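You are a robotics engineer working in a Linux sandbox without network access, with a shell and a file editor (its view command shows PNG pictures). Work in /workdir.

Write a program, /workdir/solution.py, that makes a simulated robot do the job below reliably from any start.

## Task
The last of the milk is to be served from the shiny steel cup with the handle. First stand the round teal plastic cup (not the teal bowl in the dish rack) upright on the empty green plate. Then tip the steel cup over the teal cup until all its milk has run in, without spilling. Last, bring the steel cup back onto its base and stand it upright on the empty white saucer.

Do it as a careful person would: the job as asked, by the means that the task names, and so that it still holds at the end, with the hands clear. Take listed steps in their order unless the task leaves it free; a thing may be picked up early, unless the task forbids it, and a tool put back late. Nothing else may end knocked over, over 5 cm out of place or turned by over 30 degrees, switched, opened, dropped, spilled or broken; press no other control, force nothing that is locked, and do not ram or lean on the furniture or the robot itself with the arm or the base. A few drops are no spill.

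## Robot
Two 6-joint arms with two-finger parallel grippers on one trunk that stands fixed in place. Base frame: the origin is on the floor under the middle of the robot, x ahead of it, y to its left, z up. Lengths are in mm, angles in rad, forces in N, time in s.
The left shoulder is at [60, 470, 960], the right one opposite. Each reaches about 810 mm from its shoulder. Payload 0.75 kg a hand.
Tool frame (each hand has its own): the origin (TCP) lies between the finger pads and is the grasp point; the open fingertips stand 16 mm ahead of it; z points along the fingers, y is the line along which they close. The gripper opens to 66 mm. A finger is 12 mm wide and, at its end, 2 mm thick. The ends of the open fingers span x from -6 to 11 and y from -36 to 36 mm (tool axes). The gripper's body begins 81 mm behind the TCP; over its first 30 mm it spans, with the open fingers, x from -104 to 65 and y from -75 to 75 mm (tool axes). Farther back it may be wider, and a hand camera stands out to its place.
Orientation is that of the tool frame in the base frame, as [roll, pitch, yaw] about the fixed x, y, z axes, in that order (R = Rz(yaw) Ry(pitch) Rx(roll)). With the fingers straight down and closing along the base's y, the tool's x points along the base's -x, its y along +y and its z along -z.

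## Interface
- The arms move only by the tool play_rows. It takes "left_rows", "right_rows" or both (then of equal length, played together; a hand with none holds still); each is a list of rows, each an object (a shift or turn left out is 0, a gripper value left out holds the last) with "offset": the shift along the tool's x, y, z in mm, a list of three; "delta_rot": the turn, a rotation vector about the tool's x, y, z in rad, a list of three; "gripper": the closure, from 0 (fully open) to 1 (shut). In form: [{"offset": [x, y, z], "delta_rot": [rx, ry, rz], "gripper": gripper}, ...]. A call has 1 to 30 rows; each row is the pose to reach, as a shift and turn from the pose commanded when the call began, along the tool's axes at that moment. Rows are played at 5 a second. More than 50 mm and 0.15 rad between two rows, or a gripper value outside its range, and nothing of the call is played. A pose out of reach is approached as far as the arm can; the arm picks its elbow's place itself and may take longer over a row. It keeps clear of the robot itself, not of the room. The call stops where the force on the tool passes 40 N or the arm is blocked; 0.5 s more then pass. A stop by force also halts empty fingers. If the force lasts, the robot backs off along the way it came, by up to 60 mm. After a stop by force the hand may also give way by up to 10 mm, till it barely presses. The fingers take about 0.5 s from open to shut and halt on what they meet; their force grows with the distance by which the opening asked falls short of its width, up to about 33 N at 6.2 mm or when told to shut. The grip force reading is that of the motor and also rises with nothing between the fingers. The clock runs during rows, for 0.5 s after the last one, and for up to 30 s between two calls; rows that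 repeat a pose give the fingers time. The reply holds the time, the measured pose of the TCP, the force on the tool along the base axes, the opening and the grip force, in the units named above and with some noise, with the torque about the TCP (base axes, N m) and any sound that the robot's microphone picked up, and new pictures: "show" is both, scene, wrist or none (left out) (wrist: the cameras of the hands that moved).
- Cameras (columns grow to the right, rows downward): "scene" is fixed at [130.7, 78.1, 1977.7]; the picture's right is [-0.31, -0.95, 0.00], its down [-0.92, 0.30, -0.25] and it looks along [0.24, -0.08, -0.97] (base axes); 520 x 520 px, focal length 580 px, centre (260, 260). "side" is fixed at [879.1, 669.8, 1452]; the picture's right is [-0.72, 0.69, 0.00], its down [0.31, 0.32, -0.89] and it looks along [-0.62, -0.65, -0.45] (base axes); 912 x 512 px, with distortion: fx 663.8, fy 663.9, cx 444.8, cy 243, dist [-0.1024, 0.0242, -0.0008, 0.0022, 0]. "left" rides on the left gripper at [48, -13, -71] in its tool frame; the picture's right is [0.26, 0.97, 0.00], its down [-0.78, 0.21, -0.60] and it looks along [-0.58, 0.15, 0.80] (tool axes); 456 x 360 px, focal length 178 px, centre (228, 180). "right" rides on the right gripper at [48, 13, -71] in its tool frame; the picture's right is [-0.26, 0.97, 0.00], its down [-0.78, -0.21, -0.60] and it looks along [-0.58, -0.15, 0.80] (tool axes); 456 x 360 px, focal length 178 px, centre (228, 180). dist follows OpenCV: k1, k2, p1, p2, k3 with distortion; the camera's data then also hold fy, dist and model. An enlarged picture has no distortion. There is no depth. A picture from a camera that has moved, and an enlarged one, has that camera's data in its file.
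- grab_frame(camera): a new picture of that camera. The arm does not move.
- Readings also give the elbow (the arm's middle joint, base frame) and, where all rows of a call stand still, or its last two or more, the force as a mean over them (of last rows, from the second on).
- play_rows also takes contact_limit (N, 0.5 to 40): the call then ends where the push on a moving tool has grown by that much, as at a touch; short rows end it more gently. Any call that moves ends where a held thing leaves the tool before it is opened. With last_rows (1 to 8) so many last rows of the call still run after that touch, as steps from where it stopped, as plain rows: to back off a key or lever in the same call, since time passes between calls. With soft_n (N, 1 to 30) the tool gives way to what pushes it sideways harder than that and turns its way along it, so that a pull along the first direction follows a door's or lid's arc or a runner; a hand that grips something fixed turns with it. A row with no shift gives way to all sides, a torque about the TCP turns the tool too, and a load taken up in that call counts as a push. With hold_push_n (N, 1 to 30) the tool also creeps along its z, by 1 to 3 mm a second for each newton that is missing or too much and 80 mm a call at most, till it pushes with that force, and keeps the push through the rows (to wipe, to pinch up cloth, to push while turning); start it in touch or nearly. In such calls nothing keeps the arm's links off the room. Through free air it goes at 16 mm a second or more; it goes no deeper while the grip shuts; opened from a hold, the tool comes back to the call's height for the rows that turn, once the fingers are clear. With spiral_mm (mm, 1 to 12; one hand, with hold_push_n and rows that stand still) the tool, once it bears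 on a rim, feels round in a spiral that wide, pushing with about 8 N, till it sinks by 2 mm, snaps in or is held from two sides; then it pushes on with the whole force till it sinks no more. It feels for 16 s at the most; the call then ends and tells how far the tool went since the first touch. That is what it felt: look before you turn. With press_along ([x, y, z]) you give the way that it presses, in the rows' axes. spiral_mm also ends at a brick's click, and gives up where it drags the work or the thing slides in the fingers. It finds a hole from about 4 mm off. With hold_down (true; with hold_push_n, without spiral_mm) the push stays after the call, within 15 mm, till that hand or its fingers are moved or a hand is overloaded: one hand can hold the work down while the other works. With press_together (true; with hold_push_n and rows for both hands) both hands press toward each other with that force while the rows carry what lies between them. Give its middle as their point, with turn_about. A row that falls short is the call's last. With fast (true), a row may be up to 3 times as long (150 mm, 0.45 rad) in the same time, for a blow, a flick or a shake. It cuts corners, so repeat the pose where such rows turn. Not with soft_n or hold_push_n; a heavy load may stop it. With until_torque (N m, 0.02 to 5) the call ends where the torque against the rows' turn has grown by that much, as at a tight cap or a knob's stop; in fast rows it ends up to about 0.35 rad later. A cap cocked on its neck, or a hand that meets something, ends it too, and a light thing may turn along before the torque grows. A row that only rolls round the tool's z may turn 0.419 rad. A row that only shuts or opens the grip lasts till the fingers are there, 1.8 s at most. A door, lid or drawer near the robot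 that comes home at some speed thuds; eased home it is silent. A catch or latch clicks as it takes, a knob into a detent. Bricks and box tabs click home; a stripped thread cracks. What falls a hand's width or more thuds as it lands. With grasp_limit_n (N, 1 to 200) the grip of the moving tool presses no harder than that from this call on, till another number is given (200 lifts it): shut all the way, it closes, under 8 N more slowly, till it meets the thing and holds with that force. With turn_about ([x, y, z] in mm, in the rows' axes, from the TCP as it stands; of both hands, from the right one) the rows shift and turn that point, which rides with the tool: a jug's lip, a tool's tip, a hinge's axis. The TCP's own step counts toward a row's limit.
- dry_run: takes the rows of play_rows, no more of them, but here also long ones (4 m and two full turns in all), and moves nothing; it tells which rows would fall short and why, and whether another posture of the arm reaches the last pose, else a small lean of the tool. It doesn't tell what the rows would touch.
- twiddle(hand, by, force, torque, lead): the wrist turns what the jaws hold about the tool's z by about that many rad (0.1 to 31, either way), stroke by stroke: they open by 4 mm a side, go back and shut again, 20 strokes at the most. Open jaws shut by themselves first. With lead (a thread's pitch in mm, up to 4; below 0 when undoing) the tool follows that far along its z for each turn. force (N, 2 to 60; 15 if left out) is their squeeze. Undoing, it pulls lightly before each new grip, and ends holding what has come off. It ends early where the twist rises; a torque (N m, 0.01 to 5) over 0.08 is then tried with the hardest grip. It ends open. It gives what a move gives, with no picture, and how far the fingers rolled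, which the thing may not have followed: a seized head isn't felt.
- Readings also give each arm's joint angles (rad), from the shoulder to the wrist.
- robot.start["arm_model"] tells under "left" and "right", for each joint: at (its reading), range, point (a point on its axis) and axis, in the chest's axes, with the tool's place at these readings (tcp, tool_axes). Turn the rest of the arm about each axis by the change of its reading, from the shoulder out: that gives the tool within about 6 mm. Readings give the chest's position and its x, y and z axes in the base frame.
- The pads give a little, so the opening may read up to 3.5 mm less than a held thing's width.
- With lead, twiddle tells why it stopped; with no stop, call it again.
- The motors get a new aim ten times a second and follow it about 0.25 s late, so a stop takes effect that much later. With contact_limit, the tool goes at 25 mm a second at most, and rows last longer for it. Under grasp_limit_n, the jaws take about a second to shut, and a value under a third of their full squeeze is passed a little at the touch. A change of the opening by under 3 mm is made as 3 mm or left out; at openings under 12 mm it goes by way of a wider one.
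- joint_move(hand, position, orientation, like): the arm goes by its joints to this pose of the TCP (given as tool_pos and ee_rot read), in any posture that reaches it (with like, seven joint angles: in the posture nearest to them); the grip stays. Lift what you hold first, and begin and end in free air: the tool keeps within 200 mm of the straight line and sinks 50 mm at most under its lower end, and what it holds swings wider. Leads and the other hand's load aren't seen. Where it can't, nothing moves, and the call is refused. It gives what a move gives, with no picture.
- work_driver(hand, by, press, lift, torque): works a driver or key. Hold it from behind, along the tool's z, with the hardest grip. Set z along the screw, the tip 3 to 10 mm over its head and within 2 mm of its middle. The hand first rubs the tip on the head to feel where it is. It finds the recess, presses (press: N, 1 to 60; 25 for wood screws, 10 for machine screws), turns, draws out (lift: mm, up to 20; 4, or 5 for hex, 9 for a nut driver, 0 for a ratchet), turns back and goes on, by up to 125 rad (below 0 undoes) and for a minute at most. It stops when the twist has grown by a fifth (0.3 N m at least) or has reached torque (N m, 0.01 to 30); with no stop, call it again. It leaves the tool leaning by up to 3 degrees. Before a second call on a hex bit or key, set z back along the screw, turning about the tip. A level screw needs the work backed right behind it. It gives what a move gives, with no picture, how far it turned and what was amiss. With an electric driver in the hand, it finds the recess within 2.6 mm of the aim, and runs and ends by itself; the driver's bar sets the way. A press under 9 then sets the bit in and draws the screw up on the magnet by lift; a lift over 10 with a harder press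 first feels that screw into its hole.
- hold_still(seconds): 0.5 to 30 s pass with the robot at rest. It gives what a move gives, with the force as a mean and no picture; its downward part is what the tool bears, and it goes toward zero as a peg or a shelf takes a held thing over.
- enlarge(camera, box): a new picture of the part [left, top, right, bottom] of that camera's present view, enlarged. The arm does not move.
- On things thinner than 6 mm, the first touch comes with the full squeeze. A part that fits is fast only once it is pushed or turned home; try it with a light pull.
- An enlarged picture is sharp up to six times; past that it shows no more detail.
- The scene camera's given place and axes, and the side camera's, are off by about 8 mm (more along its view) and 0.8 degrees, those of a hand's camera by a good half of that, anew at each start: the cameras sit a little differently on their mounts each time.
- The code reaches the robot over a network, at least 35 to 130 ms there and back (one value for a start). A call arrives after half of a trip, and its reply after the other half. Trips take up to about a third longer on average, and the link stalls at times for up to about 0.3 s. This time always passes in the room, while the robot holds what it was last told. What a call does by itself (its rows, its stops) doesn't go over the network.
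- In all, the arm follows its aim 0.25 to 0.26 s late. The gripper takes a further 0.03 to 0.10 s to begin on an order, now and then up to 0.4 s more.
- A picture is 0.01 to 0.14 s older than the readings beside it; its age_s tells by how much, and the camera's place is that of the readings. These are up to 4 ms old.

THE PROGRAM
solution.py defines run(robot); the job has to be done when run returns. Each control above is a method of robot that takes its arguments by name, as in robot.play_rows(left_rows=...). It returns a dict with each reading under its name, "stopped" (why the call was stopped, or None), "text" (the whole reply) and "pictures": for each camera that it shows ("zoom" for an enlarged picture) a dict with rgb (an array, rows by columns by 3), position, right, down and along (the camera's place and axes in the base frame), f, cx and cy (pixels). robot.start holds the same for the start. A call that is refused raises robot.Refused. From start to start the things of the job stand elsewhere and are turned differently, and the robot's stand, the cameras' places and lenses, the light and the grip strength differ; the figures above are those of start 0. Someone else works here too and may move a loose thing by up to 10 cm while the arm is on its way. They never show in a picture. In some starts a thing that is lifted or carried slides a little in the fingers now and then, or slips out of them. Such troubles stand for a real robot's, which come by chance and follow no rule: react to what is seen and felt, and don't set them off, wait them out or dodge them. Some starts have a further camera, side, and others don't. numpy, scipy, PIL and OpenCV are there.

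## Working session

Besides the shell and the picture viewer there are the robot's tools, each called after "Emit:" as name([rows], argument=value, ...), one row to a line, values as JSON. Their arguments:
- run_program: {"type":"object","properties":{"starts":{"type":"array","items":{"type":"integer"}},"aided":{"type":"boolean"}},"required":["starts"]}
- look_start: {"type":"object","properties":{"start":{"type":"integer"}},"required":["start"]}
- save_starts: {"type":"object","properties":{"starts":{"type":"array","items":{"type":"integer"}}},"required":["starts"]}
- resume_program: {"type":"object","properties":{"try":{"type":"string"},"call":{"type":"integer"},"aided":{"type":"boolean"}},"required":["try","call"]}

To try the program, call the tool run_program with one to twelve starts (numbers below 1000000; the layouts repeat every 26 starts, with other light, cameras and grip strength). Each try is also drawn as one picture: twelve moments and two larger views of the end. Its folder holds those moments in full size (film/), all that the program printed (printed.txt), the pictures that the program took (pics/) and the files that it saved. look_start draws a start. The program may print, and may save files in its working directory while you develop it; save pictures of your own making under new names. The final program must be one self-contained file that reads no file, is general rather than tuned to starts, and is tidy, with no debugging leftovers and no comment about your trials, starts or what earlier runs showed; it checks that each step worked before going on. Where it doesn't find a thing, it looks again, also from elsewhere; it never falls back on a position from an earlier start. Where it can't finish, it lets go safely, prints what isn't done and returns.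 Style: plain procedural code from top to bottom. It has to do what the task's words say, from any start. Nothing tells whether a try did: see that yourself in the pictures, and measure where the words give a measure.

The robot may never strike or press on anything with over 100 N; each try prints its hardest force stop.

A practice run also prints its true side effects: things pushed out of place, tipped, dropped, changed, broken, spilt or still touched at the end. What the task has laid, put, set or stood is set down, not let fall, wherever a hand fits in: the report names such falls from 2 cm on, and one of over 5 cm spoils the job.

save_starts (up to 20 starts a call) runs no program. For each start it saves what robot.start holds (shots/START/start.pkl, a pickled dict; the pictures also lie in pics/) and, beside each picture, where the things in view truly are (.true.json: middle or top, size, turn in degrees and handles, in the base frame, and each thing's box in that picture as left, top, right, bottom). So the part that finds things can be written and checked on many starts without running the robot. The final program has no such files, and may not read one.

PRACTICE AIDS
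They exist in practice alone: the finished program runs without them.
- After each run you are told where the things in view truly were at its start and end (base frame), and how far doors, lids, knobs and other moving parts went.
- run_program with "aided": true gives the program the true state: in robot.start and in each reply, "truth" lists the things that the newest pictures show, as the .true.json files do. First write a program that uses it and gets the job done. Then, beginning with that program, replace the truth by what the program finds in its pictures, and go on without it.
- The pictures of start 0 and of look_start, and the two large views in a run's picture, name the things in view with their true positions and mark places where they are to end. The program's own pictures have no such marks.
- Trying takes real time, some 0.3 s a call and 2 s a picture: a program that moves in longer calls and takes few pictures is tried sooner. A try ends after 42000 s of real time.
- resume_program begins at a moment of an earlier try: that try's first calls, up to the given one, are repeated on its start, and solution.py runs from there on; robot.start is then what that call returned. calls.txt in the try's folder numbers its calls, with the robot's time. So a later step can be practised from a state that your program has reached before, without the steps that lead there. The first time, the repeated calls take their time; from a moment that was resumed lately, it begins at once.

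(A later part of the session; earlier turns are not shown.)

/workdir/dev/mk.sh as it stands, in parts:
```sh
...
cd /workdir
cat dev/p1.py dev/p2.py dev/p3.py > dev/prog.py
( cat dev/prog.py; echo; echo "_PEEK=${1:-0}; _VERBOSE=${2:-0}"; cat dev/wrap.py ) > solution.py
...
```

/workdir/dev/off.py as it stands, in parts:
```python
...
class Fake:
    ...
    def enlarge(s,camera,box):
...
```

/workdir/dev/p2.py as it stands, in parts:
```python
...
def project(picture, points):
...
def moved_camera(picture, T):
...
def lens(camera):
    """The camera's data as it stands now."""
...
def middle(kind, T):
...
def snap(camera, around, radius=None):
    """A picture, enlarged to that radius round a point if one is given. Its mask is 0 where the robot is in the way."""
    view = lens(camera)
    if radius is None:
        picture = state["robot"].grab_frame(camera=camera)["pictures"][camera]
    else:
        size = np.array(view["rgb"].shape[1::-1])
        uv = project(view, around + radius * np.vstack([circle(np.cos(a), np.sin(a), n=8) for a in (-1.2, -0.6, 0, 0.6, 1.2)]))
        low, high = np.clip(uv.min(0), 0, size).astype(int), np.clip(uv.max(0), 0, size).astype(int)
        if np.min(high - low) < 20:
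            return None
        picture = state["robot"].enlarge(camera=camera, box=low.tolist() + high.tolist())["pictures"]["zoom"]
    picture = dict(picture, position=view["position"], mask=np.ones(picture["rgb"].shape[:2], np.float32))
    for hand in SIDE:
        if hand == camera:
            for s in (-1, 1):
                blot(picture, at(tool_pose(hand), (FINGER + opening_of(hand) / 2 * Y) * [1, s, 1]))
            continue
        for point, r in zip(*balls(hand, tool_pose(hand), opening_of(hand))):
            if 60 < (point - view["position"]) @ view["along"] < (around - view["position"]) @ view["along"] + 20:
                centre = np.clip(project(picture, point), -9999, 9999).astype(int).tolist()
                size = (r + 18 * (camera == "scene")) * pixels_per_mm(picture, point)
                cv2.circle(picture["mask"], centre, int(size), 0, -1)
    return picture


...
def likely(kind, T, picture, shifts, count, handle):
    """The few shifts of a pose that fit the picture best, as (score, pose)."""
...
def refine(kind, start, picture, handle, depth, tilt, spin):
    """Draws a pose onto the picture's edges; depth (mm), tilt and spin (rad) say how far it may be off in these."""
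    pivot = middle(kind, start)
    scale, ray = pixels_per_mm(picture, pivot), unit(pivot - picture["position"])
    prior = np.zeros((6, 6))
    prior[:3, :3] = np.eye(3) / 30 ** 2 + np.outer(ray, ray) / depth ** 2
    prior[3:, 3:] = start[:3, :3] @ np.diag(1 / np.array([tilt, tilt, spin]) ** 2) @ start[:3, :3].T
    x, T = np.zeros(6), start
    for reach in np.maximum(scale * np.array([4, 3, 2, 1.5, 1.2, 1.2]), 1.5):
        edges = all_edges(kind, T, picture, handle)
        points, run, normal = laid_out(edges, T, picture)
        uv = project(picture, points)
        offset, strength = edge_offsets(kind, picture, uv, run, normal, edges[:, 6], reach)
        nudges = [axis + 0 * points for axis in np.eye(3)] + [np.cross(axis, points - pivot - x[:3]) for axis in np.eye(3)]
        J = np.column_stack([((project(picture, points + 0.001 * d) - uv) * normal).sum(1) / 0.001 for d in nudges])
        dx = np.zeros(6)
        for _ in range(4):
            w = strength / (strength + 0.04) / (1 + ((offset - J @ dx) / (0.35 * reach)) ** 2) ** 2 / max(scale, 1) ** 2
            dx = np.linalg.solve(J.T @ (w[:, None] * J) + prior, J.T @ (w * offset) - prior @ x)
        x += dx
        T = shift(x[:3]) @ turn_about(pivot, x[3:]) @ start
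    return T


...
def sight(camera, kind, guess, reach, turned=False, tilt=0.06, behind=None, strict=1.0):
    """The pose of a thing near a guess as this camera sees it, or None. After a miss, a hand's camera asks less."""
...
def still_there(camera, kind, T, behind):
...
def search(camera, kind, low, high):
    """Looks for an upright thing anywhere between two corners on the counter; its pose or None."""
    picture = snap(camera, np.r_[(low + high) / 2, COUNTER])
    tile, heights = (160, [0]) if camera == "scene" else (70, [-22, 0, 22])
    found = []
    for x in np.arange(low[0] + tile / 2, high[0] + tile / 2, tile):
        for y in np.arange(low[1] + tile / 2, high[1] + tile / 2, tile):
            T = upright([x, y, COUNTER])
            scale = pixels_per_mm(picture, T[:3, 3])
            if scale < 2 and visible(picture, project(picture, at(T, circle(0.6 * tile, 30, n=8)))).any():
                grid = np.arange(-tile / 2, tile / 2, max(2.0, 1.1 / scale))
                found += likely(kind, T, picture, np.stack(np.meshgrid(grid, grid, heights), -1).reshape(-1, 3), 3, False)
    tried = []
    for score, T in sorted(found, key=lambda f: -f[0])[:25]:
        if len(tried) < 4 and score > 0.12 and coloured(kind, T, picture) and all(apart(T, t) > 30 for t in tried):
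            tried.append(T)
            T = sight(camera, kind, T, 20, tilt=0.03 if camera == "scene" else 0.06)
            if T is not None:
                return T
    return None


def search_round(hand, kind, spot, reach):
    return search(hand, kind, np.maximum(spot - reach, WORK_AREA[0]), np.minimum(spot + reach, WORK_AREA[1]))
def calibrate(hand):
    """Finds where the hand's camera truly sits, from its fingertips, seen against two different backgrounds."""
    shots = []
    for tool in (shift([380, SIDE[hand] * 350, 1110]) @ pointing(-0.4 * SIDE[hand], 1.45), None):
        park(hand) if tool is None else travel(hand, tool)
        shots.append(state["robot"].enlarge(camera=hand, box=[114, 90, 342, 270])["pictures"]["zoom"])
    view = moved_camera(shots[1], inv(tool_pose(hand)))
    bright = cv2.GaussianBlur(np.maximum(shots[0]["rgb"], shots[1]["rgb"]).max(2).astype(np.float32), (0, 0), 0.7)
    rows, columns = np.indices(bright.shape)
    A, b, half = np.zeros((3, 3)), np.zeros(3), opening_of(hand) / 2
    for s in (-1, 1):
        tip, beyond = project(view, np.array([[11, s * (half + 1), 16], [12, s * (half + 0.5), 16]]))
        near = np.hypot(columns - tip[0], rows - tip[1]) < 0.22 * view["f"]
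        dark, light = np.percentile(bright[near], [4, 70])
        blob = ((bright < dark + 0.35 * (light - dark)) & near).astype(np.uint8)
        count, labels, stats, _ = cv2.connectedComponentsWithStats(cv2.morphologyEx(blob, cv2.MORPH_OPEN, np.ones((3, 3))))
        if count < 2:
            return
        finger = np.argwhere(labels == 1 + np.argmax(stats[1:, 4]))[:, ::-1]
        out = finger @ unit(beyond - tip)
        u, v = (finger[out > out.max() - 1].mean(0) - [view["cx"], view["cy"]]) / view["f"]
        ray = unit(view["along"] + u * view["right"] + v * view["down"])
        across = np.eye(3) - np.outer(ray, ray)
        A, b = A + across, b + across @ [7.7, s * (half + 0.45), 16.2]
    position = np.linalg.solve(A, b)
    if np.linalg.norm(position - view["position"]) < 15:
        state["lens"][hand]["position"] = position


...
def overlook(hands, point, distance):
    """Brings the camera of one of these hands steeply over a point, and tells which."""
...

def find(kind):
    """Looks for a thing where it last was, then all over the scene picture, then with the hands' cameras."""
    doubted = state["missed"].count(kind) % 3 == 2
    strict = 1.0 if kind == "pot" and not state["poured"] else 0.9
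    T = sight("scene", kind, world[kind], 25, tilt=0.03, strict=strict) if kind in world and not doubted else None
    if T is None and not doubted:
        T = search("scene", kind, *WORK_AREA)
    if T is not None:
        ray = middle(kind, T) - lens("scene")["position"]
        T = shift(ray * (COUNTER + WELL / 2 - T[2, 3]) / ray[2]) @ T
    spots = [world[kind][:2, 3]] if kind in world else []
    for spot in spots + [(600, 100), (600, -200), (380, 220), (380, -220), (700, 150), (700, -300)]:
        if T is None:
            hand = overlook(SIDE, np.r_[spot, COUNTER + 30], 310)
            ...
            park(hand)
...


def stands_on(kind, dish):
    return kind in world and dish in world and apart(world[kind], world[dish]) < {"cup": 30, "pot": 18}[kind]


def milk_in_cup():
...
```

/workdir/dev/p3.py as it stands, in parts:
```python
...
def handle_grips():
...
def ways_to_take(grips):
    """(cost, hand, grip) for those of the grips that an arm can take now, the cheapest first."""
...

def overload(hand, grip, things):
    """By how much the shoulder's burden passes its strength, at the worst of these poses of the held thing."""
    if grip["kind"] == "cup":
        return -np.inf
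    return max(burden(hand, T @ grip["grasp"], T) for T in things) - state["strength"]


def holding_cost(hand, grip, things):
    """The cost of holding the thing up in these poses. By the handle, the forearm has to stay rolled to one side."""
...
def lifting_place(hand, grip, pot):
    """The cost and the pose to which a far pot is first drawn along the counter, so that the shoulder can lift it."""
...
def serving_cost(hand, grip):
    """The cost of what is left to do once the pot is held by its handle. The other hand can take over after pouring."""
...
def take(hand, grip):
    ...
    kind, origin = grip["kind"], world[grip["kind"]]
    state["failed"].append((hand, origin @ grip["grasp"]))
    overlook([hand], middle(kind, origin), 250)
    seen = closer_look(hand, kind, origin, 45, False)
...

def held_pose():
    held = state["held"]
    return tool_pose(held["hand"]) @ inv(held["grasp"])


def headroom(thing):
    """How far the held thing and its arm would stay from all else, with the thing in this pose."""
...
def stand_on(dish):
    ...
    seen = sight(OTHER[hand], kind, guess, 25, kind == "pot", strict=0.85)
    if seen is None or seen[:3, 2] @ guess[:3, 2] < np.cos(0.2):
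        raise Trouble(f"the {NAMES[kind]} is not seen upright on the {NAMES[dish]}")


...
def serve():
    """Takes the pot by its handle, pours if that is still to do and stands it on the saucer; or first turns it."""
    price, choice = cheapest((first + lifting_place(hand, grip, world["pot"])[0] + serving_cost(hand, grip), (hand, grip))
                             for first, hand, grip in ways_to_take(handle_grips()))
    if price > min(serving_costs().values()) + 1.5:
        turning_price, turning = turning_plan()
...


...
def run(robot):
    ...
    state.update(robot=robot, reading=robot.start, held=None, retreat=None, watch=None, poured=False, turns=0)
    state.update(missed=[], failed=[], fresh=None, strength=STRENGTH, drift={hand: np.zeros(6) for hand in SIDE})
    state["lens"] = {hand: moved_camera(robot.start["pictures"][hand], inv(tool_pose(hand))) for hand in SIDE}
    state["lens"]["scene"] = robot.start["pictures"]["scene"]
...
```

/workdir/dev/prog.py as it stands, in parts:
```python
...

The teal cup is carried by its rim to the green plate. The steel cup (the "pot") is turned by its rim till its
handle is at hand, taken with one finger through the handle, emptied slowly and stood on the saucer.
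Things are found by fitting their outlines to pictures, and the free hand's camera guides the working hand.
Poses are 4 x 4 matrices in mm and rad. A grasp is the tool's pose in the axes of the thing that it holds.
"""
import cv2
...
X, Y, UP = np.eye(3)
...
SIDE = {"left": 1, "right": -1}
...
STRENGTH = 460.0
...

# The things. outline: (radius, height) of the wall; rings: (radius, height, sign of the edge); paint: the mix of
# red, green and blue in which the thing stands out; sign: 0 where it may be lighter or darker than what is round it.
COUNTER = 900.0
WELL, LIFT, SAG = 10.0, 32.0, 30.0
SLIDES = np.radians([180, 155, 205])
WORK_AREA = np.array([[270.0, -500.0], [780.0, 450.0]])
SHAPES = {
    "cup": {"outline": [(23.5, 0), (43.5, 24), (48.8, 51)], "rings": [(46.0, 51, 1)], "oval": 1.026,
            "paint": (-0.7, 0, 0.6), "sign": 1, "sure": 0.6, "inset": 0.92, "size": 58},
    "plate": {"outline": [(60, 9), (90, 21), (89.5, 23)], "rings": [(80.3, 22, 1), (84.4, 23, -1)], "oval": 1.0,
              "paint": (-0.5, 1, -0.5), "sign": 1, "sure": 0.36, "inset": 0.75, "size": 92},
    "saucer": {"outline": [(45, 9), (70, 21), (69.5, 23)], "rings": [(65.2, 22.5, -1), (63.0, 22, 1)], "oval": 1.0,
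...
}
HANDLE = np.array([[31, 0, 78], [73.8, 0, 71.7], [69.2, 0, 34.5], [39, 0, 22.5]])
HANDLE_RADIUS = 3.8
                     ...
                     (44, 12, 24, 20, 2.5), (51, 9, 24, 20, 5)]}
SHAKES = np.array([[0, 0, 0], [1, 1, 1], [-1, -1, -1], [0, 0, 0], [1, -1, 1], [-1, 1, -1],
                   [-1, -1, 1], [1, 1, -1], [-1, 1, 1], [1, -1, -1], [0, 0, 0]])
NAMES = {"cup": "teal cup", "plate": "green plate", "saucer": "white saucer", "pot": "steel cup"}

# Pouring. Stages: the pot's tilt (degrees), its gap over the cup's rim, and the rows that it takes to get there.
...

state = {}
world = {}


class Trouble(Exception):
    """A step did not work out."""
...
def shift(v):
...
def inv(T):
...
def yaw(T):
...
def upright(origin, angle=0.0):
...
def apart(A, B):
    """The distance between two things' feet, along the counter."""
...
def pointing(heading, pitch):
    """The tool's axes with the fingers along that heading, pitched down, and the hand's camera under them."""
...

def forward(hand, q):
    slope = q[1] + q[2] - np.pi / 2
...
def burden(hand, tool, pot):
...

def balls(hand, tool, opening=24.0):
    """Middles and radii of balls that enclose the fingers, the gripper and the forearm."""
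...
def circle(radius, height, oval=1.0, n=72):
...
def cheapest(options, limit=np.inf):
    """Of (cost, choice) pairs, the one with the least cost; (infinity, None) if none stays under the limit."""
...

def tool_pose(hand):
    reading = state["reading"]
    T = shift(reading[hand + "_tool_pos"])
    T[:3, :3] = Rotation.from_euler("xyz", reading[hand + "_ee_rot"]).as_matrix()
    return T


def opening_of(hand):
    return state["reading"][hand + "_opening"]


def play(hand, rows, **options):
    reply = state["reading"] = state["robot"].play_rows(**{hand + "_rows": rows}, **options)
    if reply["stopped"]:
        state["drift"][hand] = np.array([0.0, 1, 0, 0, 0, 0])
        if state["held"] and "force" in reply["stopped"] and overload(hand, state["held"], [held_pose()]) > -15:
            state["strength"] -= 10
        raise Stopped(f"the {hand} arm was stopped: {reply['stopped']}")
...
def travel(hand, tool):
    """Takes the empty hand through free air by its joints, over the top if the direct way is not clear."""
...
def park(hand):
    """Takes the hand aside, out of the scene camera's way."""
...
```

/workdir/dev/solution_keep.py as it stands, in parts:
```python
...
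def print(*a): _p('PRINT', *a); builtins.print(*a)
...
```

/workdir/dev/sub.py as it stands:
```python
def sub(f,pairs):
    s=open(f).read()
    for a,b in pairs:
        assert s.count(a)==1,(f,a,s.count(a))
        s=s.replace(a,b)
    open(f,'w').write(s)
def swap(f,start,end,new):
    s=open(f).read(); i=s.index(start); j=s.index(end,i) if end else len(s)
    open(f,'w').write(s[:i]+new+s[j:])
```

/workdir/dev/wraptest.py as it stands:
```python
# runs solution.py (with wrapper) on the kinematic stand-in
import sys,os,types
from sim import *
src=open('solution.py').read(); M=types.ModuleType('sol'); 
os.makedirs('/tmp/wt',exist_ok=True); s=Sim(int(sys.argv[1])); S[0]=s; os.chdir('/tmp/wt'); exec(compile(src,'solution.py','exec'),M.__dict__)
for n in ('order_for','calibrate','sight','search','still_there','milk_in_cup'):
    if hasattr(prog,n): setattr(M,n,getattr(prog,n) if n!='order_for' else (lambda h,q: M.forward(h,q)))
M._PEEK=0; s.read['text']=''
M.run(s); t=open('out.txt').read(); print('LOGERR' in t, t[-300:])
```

View /workdir/view/a.png

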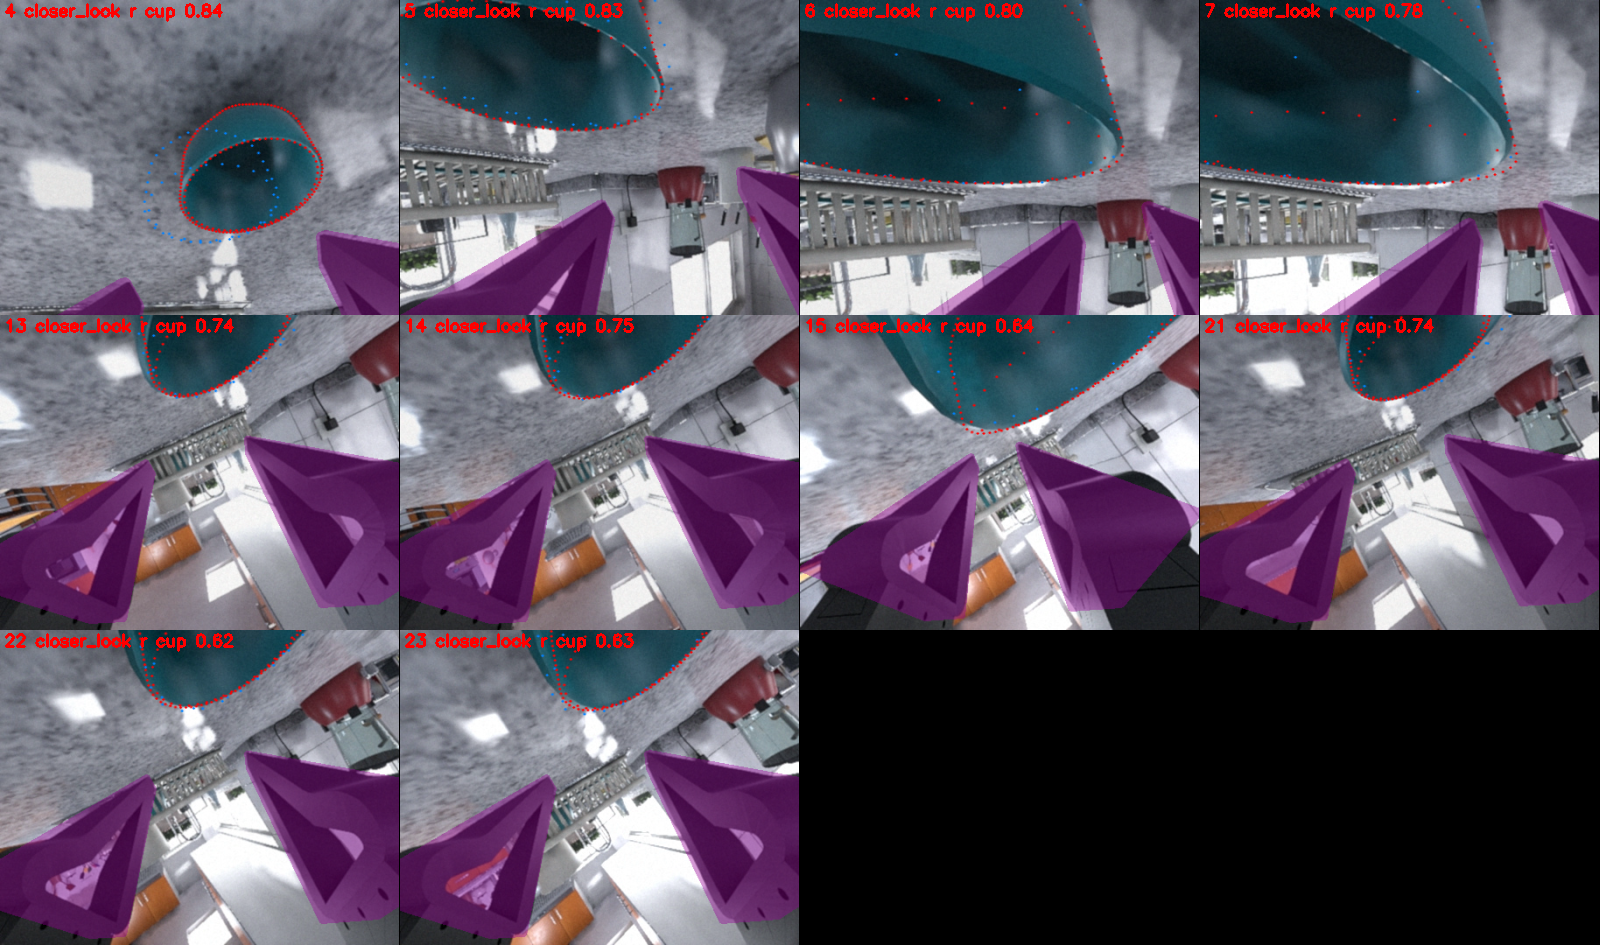

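```bash
cd /workdir; cat > dev/t40.py <<'E'
import re,glob,numpy as np
for d in sorted(glob.glob('runs/03[012]_start*')):
    L=open(d+'/out.txt').read().split('\n')
    sc=[];ov=[]
    prev=''
    for l in L:
        m=re.search(r'#\d+ (\w+) (\w+) (\w+) ([\d.]+) \[([^\]]+)\].*true \[([^\]]+)\]',l)
        if m:
            p=np.array(m[5].split(),float);t=np.array(m[6].split(),float)
            if m[2]=='scene' and m[3] in('plate','saucer') and float(m[4])>0.6 and len(sc)<2: sc.append(p[:2]-t)
            if m[2]!='scene' and m[1]=='closer_look' and 'overlook' in prev2: ov.append(p[:2]-t)
        prev2=prev;prev=l
    print(d[5:], 'scene',np.round(np.mean(sc,0)) if sc else None,'overlook',[tuple(np.round(o).astype(int).tolist()) for o in ov][:5])
E
python3 dev/t40.py
```

```text
030_start10 scene [-19.  -8.] overlook [(2, 6), (2, 10), (0, 9)]
030_start12 scene [-6.  3.] overlook [(4, 1), (10, -11), (14, -11)]
030_start13 scene [-7. 19.] overlook [(-6, -2), (-4, 3), (-5, 4), (-4, 4), (-4, 3)]
030_start19 scene [-2. 11.] overlook [(2, -4), (6, 5), (7, 3), (12, 2), (10, -2)]
030_start2 scene [13. 12.] overlook [(-1, 5), (12, -9), (-2, 6), (-2, 5), (3, 7)]
030_start8 scene [-12.   7.] overlook [(0, 2), (3, 0), (3, 0), (3, 1), (4, 2)]
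031_start1 scene [ 4. -5.] overlook [(4, 4), (6, -10), (5, -10), (5, -10), (5, -10)]
031_start13 scene [-7. 19.] overlook [(-6, -2), (-4, 3), (-6, 3), (-7, 3)]
031_start2 scene [13. 12.] overlook [(0, 6), (-1, 7), (11, -9), (-1, 6)]
031_start21 scene [ 12. -12.] overlook [(-2, 3), (5, 7), (4, 7), (4, 7)]
031_start25 scene [-6.  6.] overlook [(-2, -2), (2, -5), (5, -1)]
031_start8 scene [-12.   7.] overlook [(1, -1), (3, 0), (2, 1), (3, 1)]
032_start0 scene [-12. -13.] overlook [(4, -10), (7, 14), (11, 13)]
032_start16 scene [3. 2.] overlook [(-1, -4), (5, -4), (5, -5)]
032_start20 scene [ -5. -14.] overlook [(1, 5), (5, -4), (3, 4), (7, -6)]
032_start22 scene [-3.  6.] overlook [(3, -11), (-1, -14), (-2, -14), (-3, -14)]
032_start23 scene [ 9. -7.] overlook [(-10, -2), (2, 4)]
032_start3 scene [-6. 18.] overlook [(6, -6), (12, -3), (10, -4)]
032_start37 scene [ 5. -7.] overlook [(4, -10), (2, -8)]
032_start4 scene [19.  7.] overlook [(5, 4), (5, 8), (14, -1)]
032_start5 scene [ -5. -13.] overlook [(10, -3), (9, -4), (3, -11), (0, -14), (0, -13)]
032_start6 scene [ 22. -15.] overlook [(-3, 0), (-2, 1), (-1, 2), (-1, 2), (-3, 3)]
032_start7 scene [-12.  19.] overlook [(0, -5), (4, -8), (4, -9), (5, -10), (6, -9)]
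032_start9 scene [-8. -3.] overlook [(-2, 0), (-1, 1)]
```

```bash
cd /workdir; cat > dev/t41.py <<'E'
import re,glob,numpy as np
for d in sorted(glob.glob('runs/03[012]_start*')):
    L=open(d+'/out.txt').read().split('\n')
    ip=[i for i,l in enumerate(L) if '] pour' in l]
    if not ip: continue
    i=ip[-1]
    tk=[l for l in L[:i] if '] take ' in l][-1]; of=[l for l in L[:i] if 'grasp off' in l][-1]
    os=[];
    for l in L[i:]:
        if 'stand_on' in l or 'clear_hands' in l: break
        if 'tip to' in l: os.append('|')
        m=re.search(r'(left|right) \d+ \[.* o ([\d.]+) q',l)
        if m and float(m[2])<20 and (not os or os[-1]!=m[2]): os.append(m[2])
    print(d[5:], tk.split('take')[1][:17], of.split('off')[1], ''.join(o if o=='|' else ' '+o for o in os))
E
python3 dev/t41.py
```

```text
030_start10  right pot side=1  [0.6 0.4 1.2]  9.5| 9.4| 9.4| 9.4| 9.4| 9.4| 9.4| 9.4| 9.4
030_start12  left pot side=1   [-1.2 -0.1 -0.4]  9.4| 9.4| 9.4| 9.4| 9.4| 9.4| 9.4| 9.4| 9.4
030_start13  left pot side=1   [ 1.1 -0.8  0.6]  9.5| 9.5| 9.5| 9.5| 9.5| 9.4| 9.2 9.4| 9.4| 9.4
030_start19  right pot side=-  [ 0.1 -0.8  0.8]  9.6| 9.6| 9.6| 9.6| 9.6| 9.5| 9.5| 9.5| 9.5
030_start2  right pot side=-  [-0.5  0.6 -0. ]  9.6| 9.6| 9.6| 9.6| 9.3| 9.3| 9.3| 9.3| 7.0
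030_start8  right pot side=-  [-0.9  0.3  0.7]  9.4| 9.4| 9.4| 9.4| 9.4| 9.4| 9.4| 9.4| 9.4
031_start1  left pot side=1   [-0.3 -0.2  1.3]  10.1| 10.4| 9.8| 9.5| 9.5| 9.5| 9.5| 9.5| 9.5
031_start13  left pot side=1   [-0.5 -1.3  0.9]  9.5| 9.5| 9.5| 9.5| 9.5| 9.4| 9.4| 9.4| 9.4
031_start2  right pot side=-  [-1.2  0.9  0.3]  9.6| 9.6| 9.6| 9.3| 9.3| 9.3| 9.3| 9.3| 9.3
031_start21  right pot side=-  [-1.   1.  -0.2]  9.5| 9.5| 9.5| 9.5| 9.5| 9.2| 9.5| 9.5| 9.2 9.5
031_start25  right pot side=-  [-0.2  0.   1.3]  9.4| 9.4| 9.4| 9.4| 9.4| 9.4| 9.4| 9.4| 9.4
031_start8  right pot side=1  [ 0.1 -1.4  0.6]  9.4| 9.4| 9.4| 9.4| 9.4| 9.4| 9.2| 9.4| 9.2 9.4
032_start0  left pot side=1   [-0.3 -1.2  0.8]  9.4| 9.4| 9.4| 9.4| 9.4| 9.2| 9.2| 9.4| 9.2
032_start16  right pot side=-  [-0.3  0.6  0.5]  9.5| 9.5| 9.5| 9.5| 9.5| 9.2| 9.2| 9.5| 9.2 9.5
032_start20  right pot side=1  [ 1.  -0.6  0.8]  9.8| 9.8| 9.8| 9.8| 9.5| 9.5| 9.5| 9.5| 7.3
032_start22  left pot side=1   [ 0.6 -1.2  0.7]  9.5| 9.5| 9.5| 9.5| 9.3| 9.3| 9.3| 9.3| 9.3
032_start23  left pot side=-1  [-0.2  1.5  0.5]  9.5| 9.5| 9.5| 9.5| 9.5| 9.2| 9.5| 9.5| 9.5
032_start3  right pot side=1  [-1.5  0.8  0.2]  9.6| 9.6| 9.6| 9.6| 9.6| 9.6| 9.6| 9.6| 9.6
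032_start37  left pot side=-1  [-2.5  0.9  0.6]  9.4| 9.4| 9.4| 9.4| 9.4| 9.4| 9.4| 9.4| 9.4
032_start4  right pot side=1  [-0.8 -0.2  0.6]  9.4| 9.4| 9.4| 9.4| 9.0| 8.6| 8.6| 8.6| 6.9 6.5
032_start5  left pot side=-1  [ 1.6 -0.7  1.3]  9.4| 9.4| 9.4| 9.4| 9.4| 9.4| 9.4| 9.4| 9.4
032_start6  left pot side=1   [-0.1 -0.6  1.3]  9.4| 9.4| 9.4| 9.4| 9.4| 9.4| 9.3 9.4| 9.4| 9.4
032_start7  right pot side=1  [ 0.1 -1.   0.9]  9.6| 9.6| 9.6| 9.6| 9.2| 9.2| 9.2| 9.2| 7.0
032_start9  right pot side=1  [-0.3 -0.6  0.7]  9.6| 9.6| 9.6| 9.6| 9.6| 9.6| 9.6| 9.6| 9.6
```

```bash
cd /workdir; for i in 1 2 3; do cp dev/p$i.py dev/p${i}_c7.py; done
cat > dev/e80.py <<'E'
import sys; sys.path.insert(0,'dev')
from sub import *
sub('dev/p1.py',[
('''The teal cup is carried by its rim to the green plate. The steel cup (the "pot") is turned by its rim till its
handle is at hand, taken with one finger through the handle, emptied slowly and stood on the saucer.
Things are found by fitting their outlines to pictures, and the free hand's camera guides the working hand.
Poses are 4 x 4 matrices in mm and rad. A grasp is the tool's pose in the axes of the thing that it holds.
''','''The teal cup is carried by its rim to the green plate. The steel cup (the "pot") is turned, if need be, till its
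handle is at hand, taken with one finger through the handle, emptied low over the teal cup and stood on the saucer.
Things are found by fitting their outlines to pictures, and the free hand's camera guides the working hand.
After each step, and after anything that goes wrong, the hands are cleared and the next step follows from a new look.
Poses are 4 x 4 matrices in mm and rad. A grasp is the tool's pose in the axes of the thing that it holds.
'''),
('''# The things. outline: (radius, height) of the wall; rings: (radius, height, sign of the edge); paint: the mix of
# red, green and blue in which the thing stands out; sign: 0 where it may be lighter or darker than what is round it.
COUNTER = 900.0
WELL, LIFT, SAG = 10.0, 32.0, 30.0
SLIDES = np.radians([180, 155, 205])
WORK_AREA = np.array([[270.0, -500.0], [780.0, 450.0]])
SHAPES''','''# Heights: the counter, a dish's well over it, a carried thing's foot, and what is added for a thing that hangs askew.
COUNTER, WELL, LIFT, SAG = 900.0, 10.0, 32.0, 30.0
WORK_AREA = np.array([[270.0, -500.0], [780.0, 450.0]])
# The bearings along which the pot may be drawn nearer.
SLIDES = np.radians([180, 155, 205])

# The things. outline: (radius, height) of the wall; rings: (radius, height, sign of the edge); paint: the mix of
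# red, green and blue in which the thing stands out; sign: 0 where it may be lighter or darker than what is round it;
# sure: the least quality of a fit; inset: where its colour is checked; size: the radius of a ball that holds it.
SHAPES'''),
('''SHAKES = np.array([[0, 0, 0], [1, 1, 1], [-1, -1, -1], [0, 0, 0], [1, -1, 1], [-1, 1, -1],
                   [-1, -1, 1], [1, 1, -1], [-1, 1, 1], [1, -1, -1], [0, 0, 0]])
NAMES = {"cup": "teal cup", "plate": "green plate", "saucer": "white saucer", "pot": "steel cup"}
''','''# The small turns about its three axes from which a thing's fit is begun.
SHAKES = np.array([[0, 0, 0], [1, 1, 1], [-1, -1, -1], [0, 0, 0], [1, -1, 1], [-1, 1, -1],
                   [-1, -1, 1], [1, 1, -1], [-1, 1, 1], [1, -1, -1], [0, 0, 0]])
'''),
('''HANDLE = np.array(''','''NAMES = {"cup": "teal cup", "plate": "green plate", "saucer": "white saucer", "pot": "steel cup"}
HANDLE = np.array('''),
('''state = {}
world = {}
''','''# What is known of the robot and of the job so far, and the pose in which each thing was last seen.
state = {}
world = {}
'''),
('''def tool_pose(hand):
    reading = state["reading"]
    T = shift(reading[hand + "_tool_pos"])
    T[:3, :3] = Rotation.from_euler("xyz", reading[hand + "_ee_rot"]).as_matrix()
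    return T


def opening_of(hand):
    return state["reading"][hand + "_opening"]


''',''),
('''def forward(hand, q):''','''def tool_pose(hand):
    reading = state["reading"]
    T = shift(reading[hand + "_tool_pos"])
    T[:3, :3] = Rotation.from_euler("xyz", reading[hand + "_ee_rot"]).as_matrix()
    return T


def opening_of(hand):
    return state["reading"][hand + "_opening"]


def held_pose():
    held = state["held"]
    return tool_pose(held["hand"]) @ inv(held["grasp"])


def forward(hand, q):'''),
('''def balls(hand, tool, opening=24.0):''','''def overload(hand, grip, things):
    """By how much the shoulder's burden passes its strength, at the worst of these poses of the held thing."""
    if grip["kind"] == "cup":
        return -np.inf
    return max(burden(hand, T @ grip["grasp"], T) for T in things) - state["strength"]


def balls(hand, tool, opening=24.0):'''),
('''def play(hand, rows, **options):
''','''def play(hand, rows, **options):
    """Plays rows. A stop by force with the shoulder near its limit shows that it is weaker than was thought."""
'''),
])
sub('dev/p2.py',[
('''        uv = project(view, around + radius * np.vstack([circle(np.cos(a), np.sin(a), n=8) for a in (-1.2, -0.6, 0, 0.6, 1.2)]))
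''','''        ball = np.vstack([circle(np.cos(a), np.sin(a), n=8) for a in (-1.2, -0.6, 0, 0.6, 1.2)])
        uv = project(view, around + radius * ball)
'''),
('''        nudges = [axis + 0 * points for axis in np.eye(3)] + [np.cross(axis, points - pivot - x[:3]) for axis in np.eye(3)]
''','''        nudges = [X, Y, UP] + [np.cross(axis, points - pivot - x[:3]) for axis in (X, Y, UP)]
'''),
('''            w = strength / (strength + 0.04) / (1 + ((offset - J @ dx) / (0.35 * reach)) ** 2) ** 2 / max(scale, 1) ** 2
''','''            misfit = (offset - J @ dx) / (0.35 * reach)
            w = strength / (strength + 0.04) / (1 + misfit ** 2) ** 2 / max(scale, 1) ** 2
'''),
('''                found += likely(kind, T, picture, np.stack(np.meshgrid(grid, grid, heights), -1).reshape(-1, 3), 3, False)
''','''                shifts = np.stack(np.meshgrid(grid, grid, heights), -1).reshape(-1, 3)
                found += likely(kind, T, picture, shifts, 3, False)
'''),
('''        count, labels, stats, _ = cv2.connectedComponentsWithStats(cv2.morphologyEx(blob, cv2.MORPH_OPEN, np.ones((3, 3))))
''','''        blob = cv2.morphologyEx(blob, cv2.MORPH_OPEN, np.ones((3, 3)))
        count, labels, stats, _ = cv2.connectedComponentsWithStats(blob)
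'''),
('''    shots = []
    for tool in (shift([380, SIDE[hand] * 350, 1110]) @ pointing(-0.4 * SIDE[hand], 1.45), None):
        park(hand) if tool is None else travel(hand, tool)
        shots.append(state["robot"].enlarge(camera=hand, box=[114, 90, 342, 270])["pictures"]["zoom"])
    view = moved_camera(shots[1], inv(tool_pose(hand)))
    bright = cv2.GaussianBlur(np.maximum(shots[0]["rgb"], shots[1]["rgb"]).max(2).astype(np.float32), (0, 0), 0.7)
''','''    box = [114, 90, 342, 270]
    travel(hand, shift([380, SIDE[hand] * 350, 1110]) @ pointing(-0.4 * SIDE[hand], 1.45))
    first = state["robot"].enlarge(camera=hand, box=box)["pictures"]["zoom"]
    park(hand)
    view = moved_camera(state["robot"].enlarge(camera=hand, box=box)["pictures"]["zoom"], inv(tool_pose(hand)))
    bright = cv2.GaussianBlur(np.maximum(first["rgb"], view["rgb"]).max(2).astype(np.float32), (0, 0), 0.7)
'''),
('''def find(kind):
    """Looks for a thing where it last was, then all over the scene picture, then with the hands' cameras."""
    doubted = state["missed"].count(kind) % 3 == 2
''','''def align_scene(kind, T):
    """Shifts the scene camera till it sees a thing about where a hand's camera does, and returns that shift."""
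    state["aligned"] = True
    hand = overlook(SIDE, middle(kind, T), 260)
    seen = sight(hand, kind, upright(np.r_[T[:2, 3], COUNTER], yaw(T)), 45)
    park(hand)
    if seen is None or apart(seen, T) > 45 or not still_there("scene", kind, T, None):
        return np.eye(4)
    correction = shift((seen[:3, 3] - T[:3, 3]) * [0.75, 0.75, 0])
    state["lens"]["scene"] = moved_camera(lens("scene"), correction)
    return correction


def find(kind):
    """Looks for a thing where it last was, then all over the scene picture, then with the hands' cameras."""
    doubted = state["missed"].count(kind) % 3 == 2 and kind not in state["stood"]
'''),
('''    if T is not None:
        ray = middle(kind, T) - lens("scene")["position"]
        T = shift(ray * (COUNTER + WELL / 2 - T[2, 3]) / ray[2]) @ T
''','''    if T is not None:
        ray = middle(kind, T) - lens("scene")["position"]
        T = shift(ray * (COUNTER + WELL / 2 - T[2, 3]) / ray[2]) @ T
        if not state["aligned"]:
            T = align_scene(kind, T) @ T
'''),
('''def stands_on(kind, dish):
    return kind in world and dish in world and apart(world[kind], world[dish]) < {"cup": 30, "pot": 18}[kind]
''','''def stands_on(kind, dish):
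    """Whether a thing is in its dish. Two cameras may differ a little, so one that saw both at once counts too."""
    return kind in world and dish in world and apart(world[kind], world[dish]) < PLAY[kind] + 12 * (kind in state["stood"])
'''),
])
sub('dev/p1.py',[('''HANDLE = np.array(''','''# How far a cup may stand from the middle of its dish.
LEEWAY = {"cup": 30.0, "pot": 18.0}
HANDLE = np.array(''')])
sub('dev/p2.py',[('''    return kind in world and dish in world and apart(world[kind], world[dish]) < PLAY[kind] + 12 * (kind in state["stood"])
''','''    leeway = LEEWAY[kind] + 12 * (kind in state["stood"])
    return kind in world and dish in world and apart(world[kind], world[dish]) < leeway
''')])
sub('dev/p3.py',[
('''def overload(hand, grip, things):
    """By how much the shoulder's burden passes its strength, at the worst of these poses of the held thing."""
    if grip["kind"] == "cup":
        return -np.inf
    return max(burden(hand, T @ grip["grasp"], T) for T in things) - state["strength"]


''',''),
('''def held_pose():
    held = state["held"]
    return tool_pose(held["hand"]) @ inv(held["grasp"])


''',''),
('''    state["failed"].append((hand, origin @ grip["grasp"]))
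''','''    state["stood"].discard(kind)
    state["failed"].append((hand, origin @ grip["grasp"]))
'''),
('''    if seen is None or seen[:3, 2] @ guess[:3, 2] < np.cos(0.2):
        raise Trouble(f"the {NAMES[kind]} is not seen upright on the {NAMES[dish]}")
''','''    if seen is None or seen[:3, 2] @ guess[:3, 2] < np.cos(0.2) or apart(seen, guess) > 0.7 * LEEWAY[kind]:
        raise Trouble(f"the {NAMES[kind]} is not seen upright in the middle of the {NAMES[dish]}")
    state["stood"].add(kind)
'''),
('''    price, choice = cheapest((first + lifting_place(hand, grip, world["pot"])[0] + serving_cost(hand, grip), (hand, grip))
                             for first, hand, grip in ways_to_take(handle_grips()))
''','''    options = [(taking + lifting_place(hand, grip, world["pot"])[0] + serving_cost(hand, grip), (hand, grip))
               for taking, hand, grip in ways_to_take(handle_grips())]
    price, choice = cheapest(options)
'''),
('''    state.update(missed=[], failed=[], fresh=None, strength=STRENGTH, drift={hand: np.zeros(6) for hand in SIDE})
''','''    state.update(missed=[], failed=[], stood=set(), fresh=None, aligned=False, strength=STRENGTH)
    state["drift"] = {hand: np.zeros(6) for hand in SIDE}
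'''),
])
E
python3 dev/e80.py; dev/mk.sh 1 1; awk 'length>120{print FILENAME": "FNR": "length}' dev/prog.py; cat dev/sim.py | head -90
```

```text
# kinematic stand-in: perfect arm, perfect sight
from off import *
import prog,builtins,traceback
np.set_printoptions(precision=1,suppress=True,linewidth=200)
class Sim:
    class Refused(Exception): pass
    def __init__(s,i,move=None):
        s.start,th=setup(i); s.true=dict(world); s.read=dict(s.start); s.held=None; s.t=0; s.near={}; s.maxtilt=0; s.ev=[]; s.minq=np.full(6,9.)
        s.jug=[np.array(t['centre']) for t in th if t['name']=='milk jug']
        if not s.jug:
            c=[t for t in th if t['name']=='wiping cloth']; s.jug=[np.array([657,c[0]['centre'][1]-10,960])] if c else []
        s.cy=s.jug[0][1]+10 if s.jug else None
        if move: 
            for k,d in move.items(): s.true[k]=shift(d)@s.true[k]
    def cloth(s,T):
        if T[2,3]>905 or not s.cy: return 999
        return np.hypot(max(abs(T[0,3]-564)-50,0),max(abs(T[1,3]-s.cy)-100,0))-37
    def pose(s,h):
        T=shift(s.read[h+'_tool_pos']); T[:3,:3]=Rotation.from_euler('xyz',s.read[h+'_ee_rot']).as_matrix(); return T
    def hold_still(s,seconds): s.t+=seconds; return dict(s.read)
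    def play_rows(s,**k):
        h='left' if 'left_rows' in k else 'right'; T0=s.pose(h); s.t+=0.2*len(k[h+'_rows'])+0.6
        for r in k[h+'_rows']:
            T=T0@shift(r.get('offset',[0,0,0]))@turn(r.get('delta_rot',[0,0,0]))
            if s.held and s.held[0]==h:
                kind=s.held[1]; P_=T@inv(s.held[2]); floor=900+9*any(apart(P_,s.true[d])<60 for d in ('plate','saucer'))
                if P_[2,3]<floor: T=raised(T,floor-P_[2,3]); P_=T@inv(s.held[2])
                s.true[kind]=P_; s.maxtilt=max(s.maxtilt,tilt_of(P_))
            s.read[h+'_tool_pos']=T[:3,3].copy(); s.read[h+'_ee_rot']=Rotation.from_matrix(T[:3,:3]).as_euler('xyz')
            q=inverse(h,T); s.minq=np.minimum(s.minq,slack(q))
            if s.held and s.held[0]==h:
                pq=getattr(s,'pq',q); d=q-pq
                if d[1]*d[2]<-1e-7: s.opp=min(getattr(s,'opp',999),np.degrees(q[2]))
                s.bur=max(getattr(s,'bur',0),burden(h,T,s.true['pot'])*(s.held[1]=='pot' and s.true['pot'][2,3]>912)); s.cl=min(getattr(s,'cl',999),s.cloth(s.true[s.held[1]]))
                s.top=max(getattr(s,'top',0),(s.true[s.held[1]][2,3]-900)*(s.maxtilt<1))
            s.pq=q
            pts,rad=balls(h,T,s.read[h+'_opening'])
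            for j in s.jug:
                for dx,R in ((23,43),(-45,8),(-64,8)):
                    out=np.linalg.norm(pts[:,:2]-(j[:2]+[dx,0]),axis=1)-R; over=pts[:,2]-1020
                    s.near['jug']=min(s.near.get('jug',999),np.min(np.hypot(np.maximum(out,0),np.maximum(over,0))-rad))
            o,orad=balls(OTHER[h],s.pose(OTHER[h]),66)
            s.near['arm']=min(s.near.get('arm',999),np.min(np.linalg.norm(pts[:,None]-o,axis=2)-rad[:,None]-orad))
            s.near['top']=min(s.near.get('top',999),np.min(pts[:,2]-rad)-900)
            if 'gripper' in r:
                op=66*(1-r['gripper'])
                if op<1 and not s.held:
                    kind=min(('cup','pot'),key=lambda k:apart(s.true[k],T)); g=inv(s.true[kind])@T; s.held=(h,kind,g); s.t0=s.true[kind].copy()
                    op=9.4 if g[0,3]>60 else 3.5; s.ev.append(f"{h[0]}:{kind}{'H' if op>5 else ''}")
                elif op<1: op=s.read[h+'_opening']
                elif s.held and s.held[0]==h:
                    k=s.held[1]; s.ev[-1]+=f"({apart(s.true[k],s.t0):.0f},{np.degrees(rotation(inv(s.t0)@s.true[k])[2]):.0f})" if k=='pot' and apart(s.true[k],s.true['saucer'])>20 else ''; s.held=None
                s.read[h+'_opening']=op
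        return dict(s.read,stopped=None)
S=[None]
prog.order_for=lambda hand,q: forward(hand,q)
prog.calibrate=lambda h: None
prog.sight=lambda cam,kind,*a,**k: S[0].true[kind].copy()
prog.search=lambda cam,kind,*a: S[0].true[kind].copy()
prog.still_there=lambda *a: True
if hasattr(prog,'milk_in_cup'): prog.milk_in_cup=lambda *a: True
_sl=prog.slide
def _slide(g):
    if state['held']['side']: S[0].ev.append(f'pull{apart(g,held_pose()):.0f}')
    _sl(g)
prog.slide=_slide
def go(i,move=None):
    S[0]=s=Sim(i,move); prog.print=lambda *a: s.ev.append('['+' '.join(map(str,a)).replace('Trying again, because ','')[:50]+']') if not str(a[0]).startswith('Done') else s.ev.append('DONE')
    t=time.time()
    try: prog.run(s)
    except Exception as e: s.ev.append('CRASH '+traceback.format_exc()[-300:])
    ev=[e for k,e in enumerate(s.ev) if not k or e!=s.ev[k-1] or e[0]!='[']
    return s,f"{i:2d} {s.t:.0f}s cpu {time.time()-t:.0f} tilt {s.maxtilt:.0f} opp {getattr(s,'opp',0):.0f} bur {getattr(s,'bur',0):.0f} cloth {getattr(s,'cl',999):.0f} near {[int(v) for v in s.near.values()]} slack {np.round(s.minq,2).min():.2f}@{np.argmin(s.minq)} "+' '.join(ev)
if __name__=='__main__':
    for i in eval(sys.argv[1]): print(go(i)[1],flush=True)
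```

```bash
cd /workdir; export OMP_NUM_THREADS=1 PYTHONPATH=$PYTHONPATH:dev; python3 dev/sim.py "range(26)" 2>&1 | cut -c1-200; python3 dev/wraptest.py 6 2>&1 | tail -3
```

```text
 0 183s cpu 4 tilt 126 opp 40 bur 380 cloth 82 near [113, 43, 26] slack 0.13@2 r:cup l:pot(2,72) l:potH DONE
 1 182s cpu 4 tilt 126 opp 46 bur 434 cloth 105 near [149, 54, 28] slack 0.18@4 r:cup l:pot(135,96) l:potH DONE
 2 178s cpu 4 tilt 126 opp 47 bur 431 cloth 133 near [148, 70, 28] slack 0.18@4 r:cup l:pot(92,-48) r:potH DONE
 3 183s cpu 4 tilt 126 opp 41 bur 385 cloth 999 near [79, 26] slack 0.03@4 r:cup r:pot(2,36) r:potH DONE
 4 151s cpu 2 tilt 126 opp 63 bur 447 cloth 142 near [144, 86, 26] slack 0.00@4 r:cup r:potH DONE
 5 177s cpu 3 tilt 126 opp 44 bur 363 cloth 149 near [111, 78, 26] slack 0.18@4 r:cup l:pot(92,-72) l:potH DONE
 6 144s cpu 2 tilt 126 opp 49 bur 366 cloth 999 near [89, 29] slack 0.02@4 r:cup l:potH DONE
 7 186s cpu 3 tilt 126 opp 48 bur 381 cloth 999 near [83, 26] slack 0.05@4 r:cup r:pot(46,96) r:potH DONE
 8 193s cpu 4 tilt 126 opp 32 bur 417 cloth 999 near [83, 28] slack 0.03@2 r:cup r:pot(136,120) r:potH DONE
 9 151s cpu 2 tilt 126 opp 52 bur 374 cloth 999 near [65, 26] slack 0.05@4 r:cup r:potH DONE
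10 191s cpu 4 tilt 126 opp 53 bur 403 cloth 999 near [100, 26] slack -0.11@4 r:cup r:potH [the right arm does not reach the white saucer](2,12) l:potH DONE
11 157s cpu 2 tilt 126 opp 55 bur 447 cloth 165 near [141, 97, 26] slack -0.06@4 r:cup l:potH pull45 DONE
12 181s cpu 4 tilt 126 opp 44 bur 452 cloth 56 near [138, 93, 26] slack 0.17@4 r:cup l:pot(47,-72) r:potH DONE
13 182s cpu 3 tilt 126 opp 30 bur 373 cloth 999 near [92, 26] slack -0.10@4 r:cup l:pot(91,108) l:potH DONE
14 145s cpu 2 tilt 126 opp 61 bur 389 cloth 999 near [58, 26] slack -0.04@4 r:cup l:potH DONE
15 154s cpu 3 tilt 126 opp 58 bur 392 cloth 999 near [106, 29] slack -0.05@4 r:cup l:potH DONE
16 183s cpu 4 tilt 126 opp 52 bur 348 cloth 999 near [128, 26] slack 0.05@4 r:cup r:pot(93,-72) r:potH DONE
17 152s cpu 3 tilt 126 opp 48 bur 449 cloth 128 near [163, 76, 26] slack 0.00@4 r:cup r:potH DONE
18 160s cpu 3 tilt 126 opp 56 bur 423 cloth 999 near [82, 26] slack -0.11@4 r:cup l:potH DONE
19 193s cpu 6 tilt 126 opp 42 bur 458 cloth 999 near [72, 26] slack -0.05@4 r:cup r:potH pull75 [the right arm does not reach the white saucer](185,-118) r:potH DONE
20 191s cpu 4 tilt 126 opp 48 bur 446 cloth 999 near [114, 26] slack -0.03@4 r:cup l:pot(2,72) r:potH pull30 DONE
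21 189s cpu 4 tilt 126 opp 35 bur 458 cloth 999 near [56, 26] slack -0.00@4 r:cup r:pot(137,-108) r:potH DONE
22 171s cpu 4 tilt 126 opp 49 bur 455 cloth 104 near [94, 101, 29] slack 0.17@4 r:cup l:pot(2,36) l:potH DONE
23 148s cpu 3 tilt 126 opp 51 bur 456 cloth 120 near [58, 68, 26] slack 0.19@4 r:cup l:potH DONE
24 178s cpu 4 tilt 126 opp 40 bur 412 cloth 79 near [92, 55, 29] slack 0.00@4 r:cup l:pot(3,72) l:potH DONE
25 192s cpu 4 tilt 126 opp 49 bur 449 cloth 999 near [70, 28] slack -0.08@4 r:cup r:potH pull45 [the right arm does not reach the white saucer](164,-118) l:potH pull45 DONE
[   0.0 c61] PRINT Done: the milk is in the teal cup on the green plate, and the steel cup stands on the saucer.
[   0.0 c61] end; pictures 0
```

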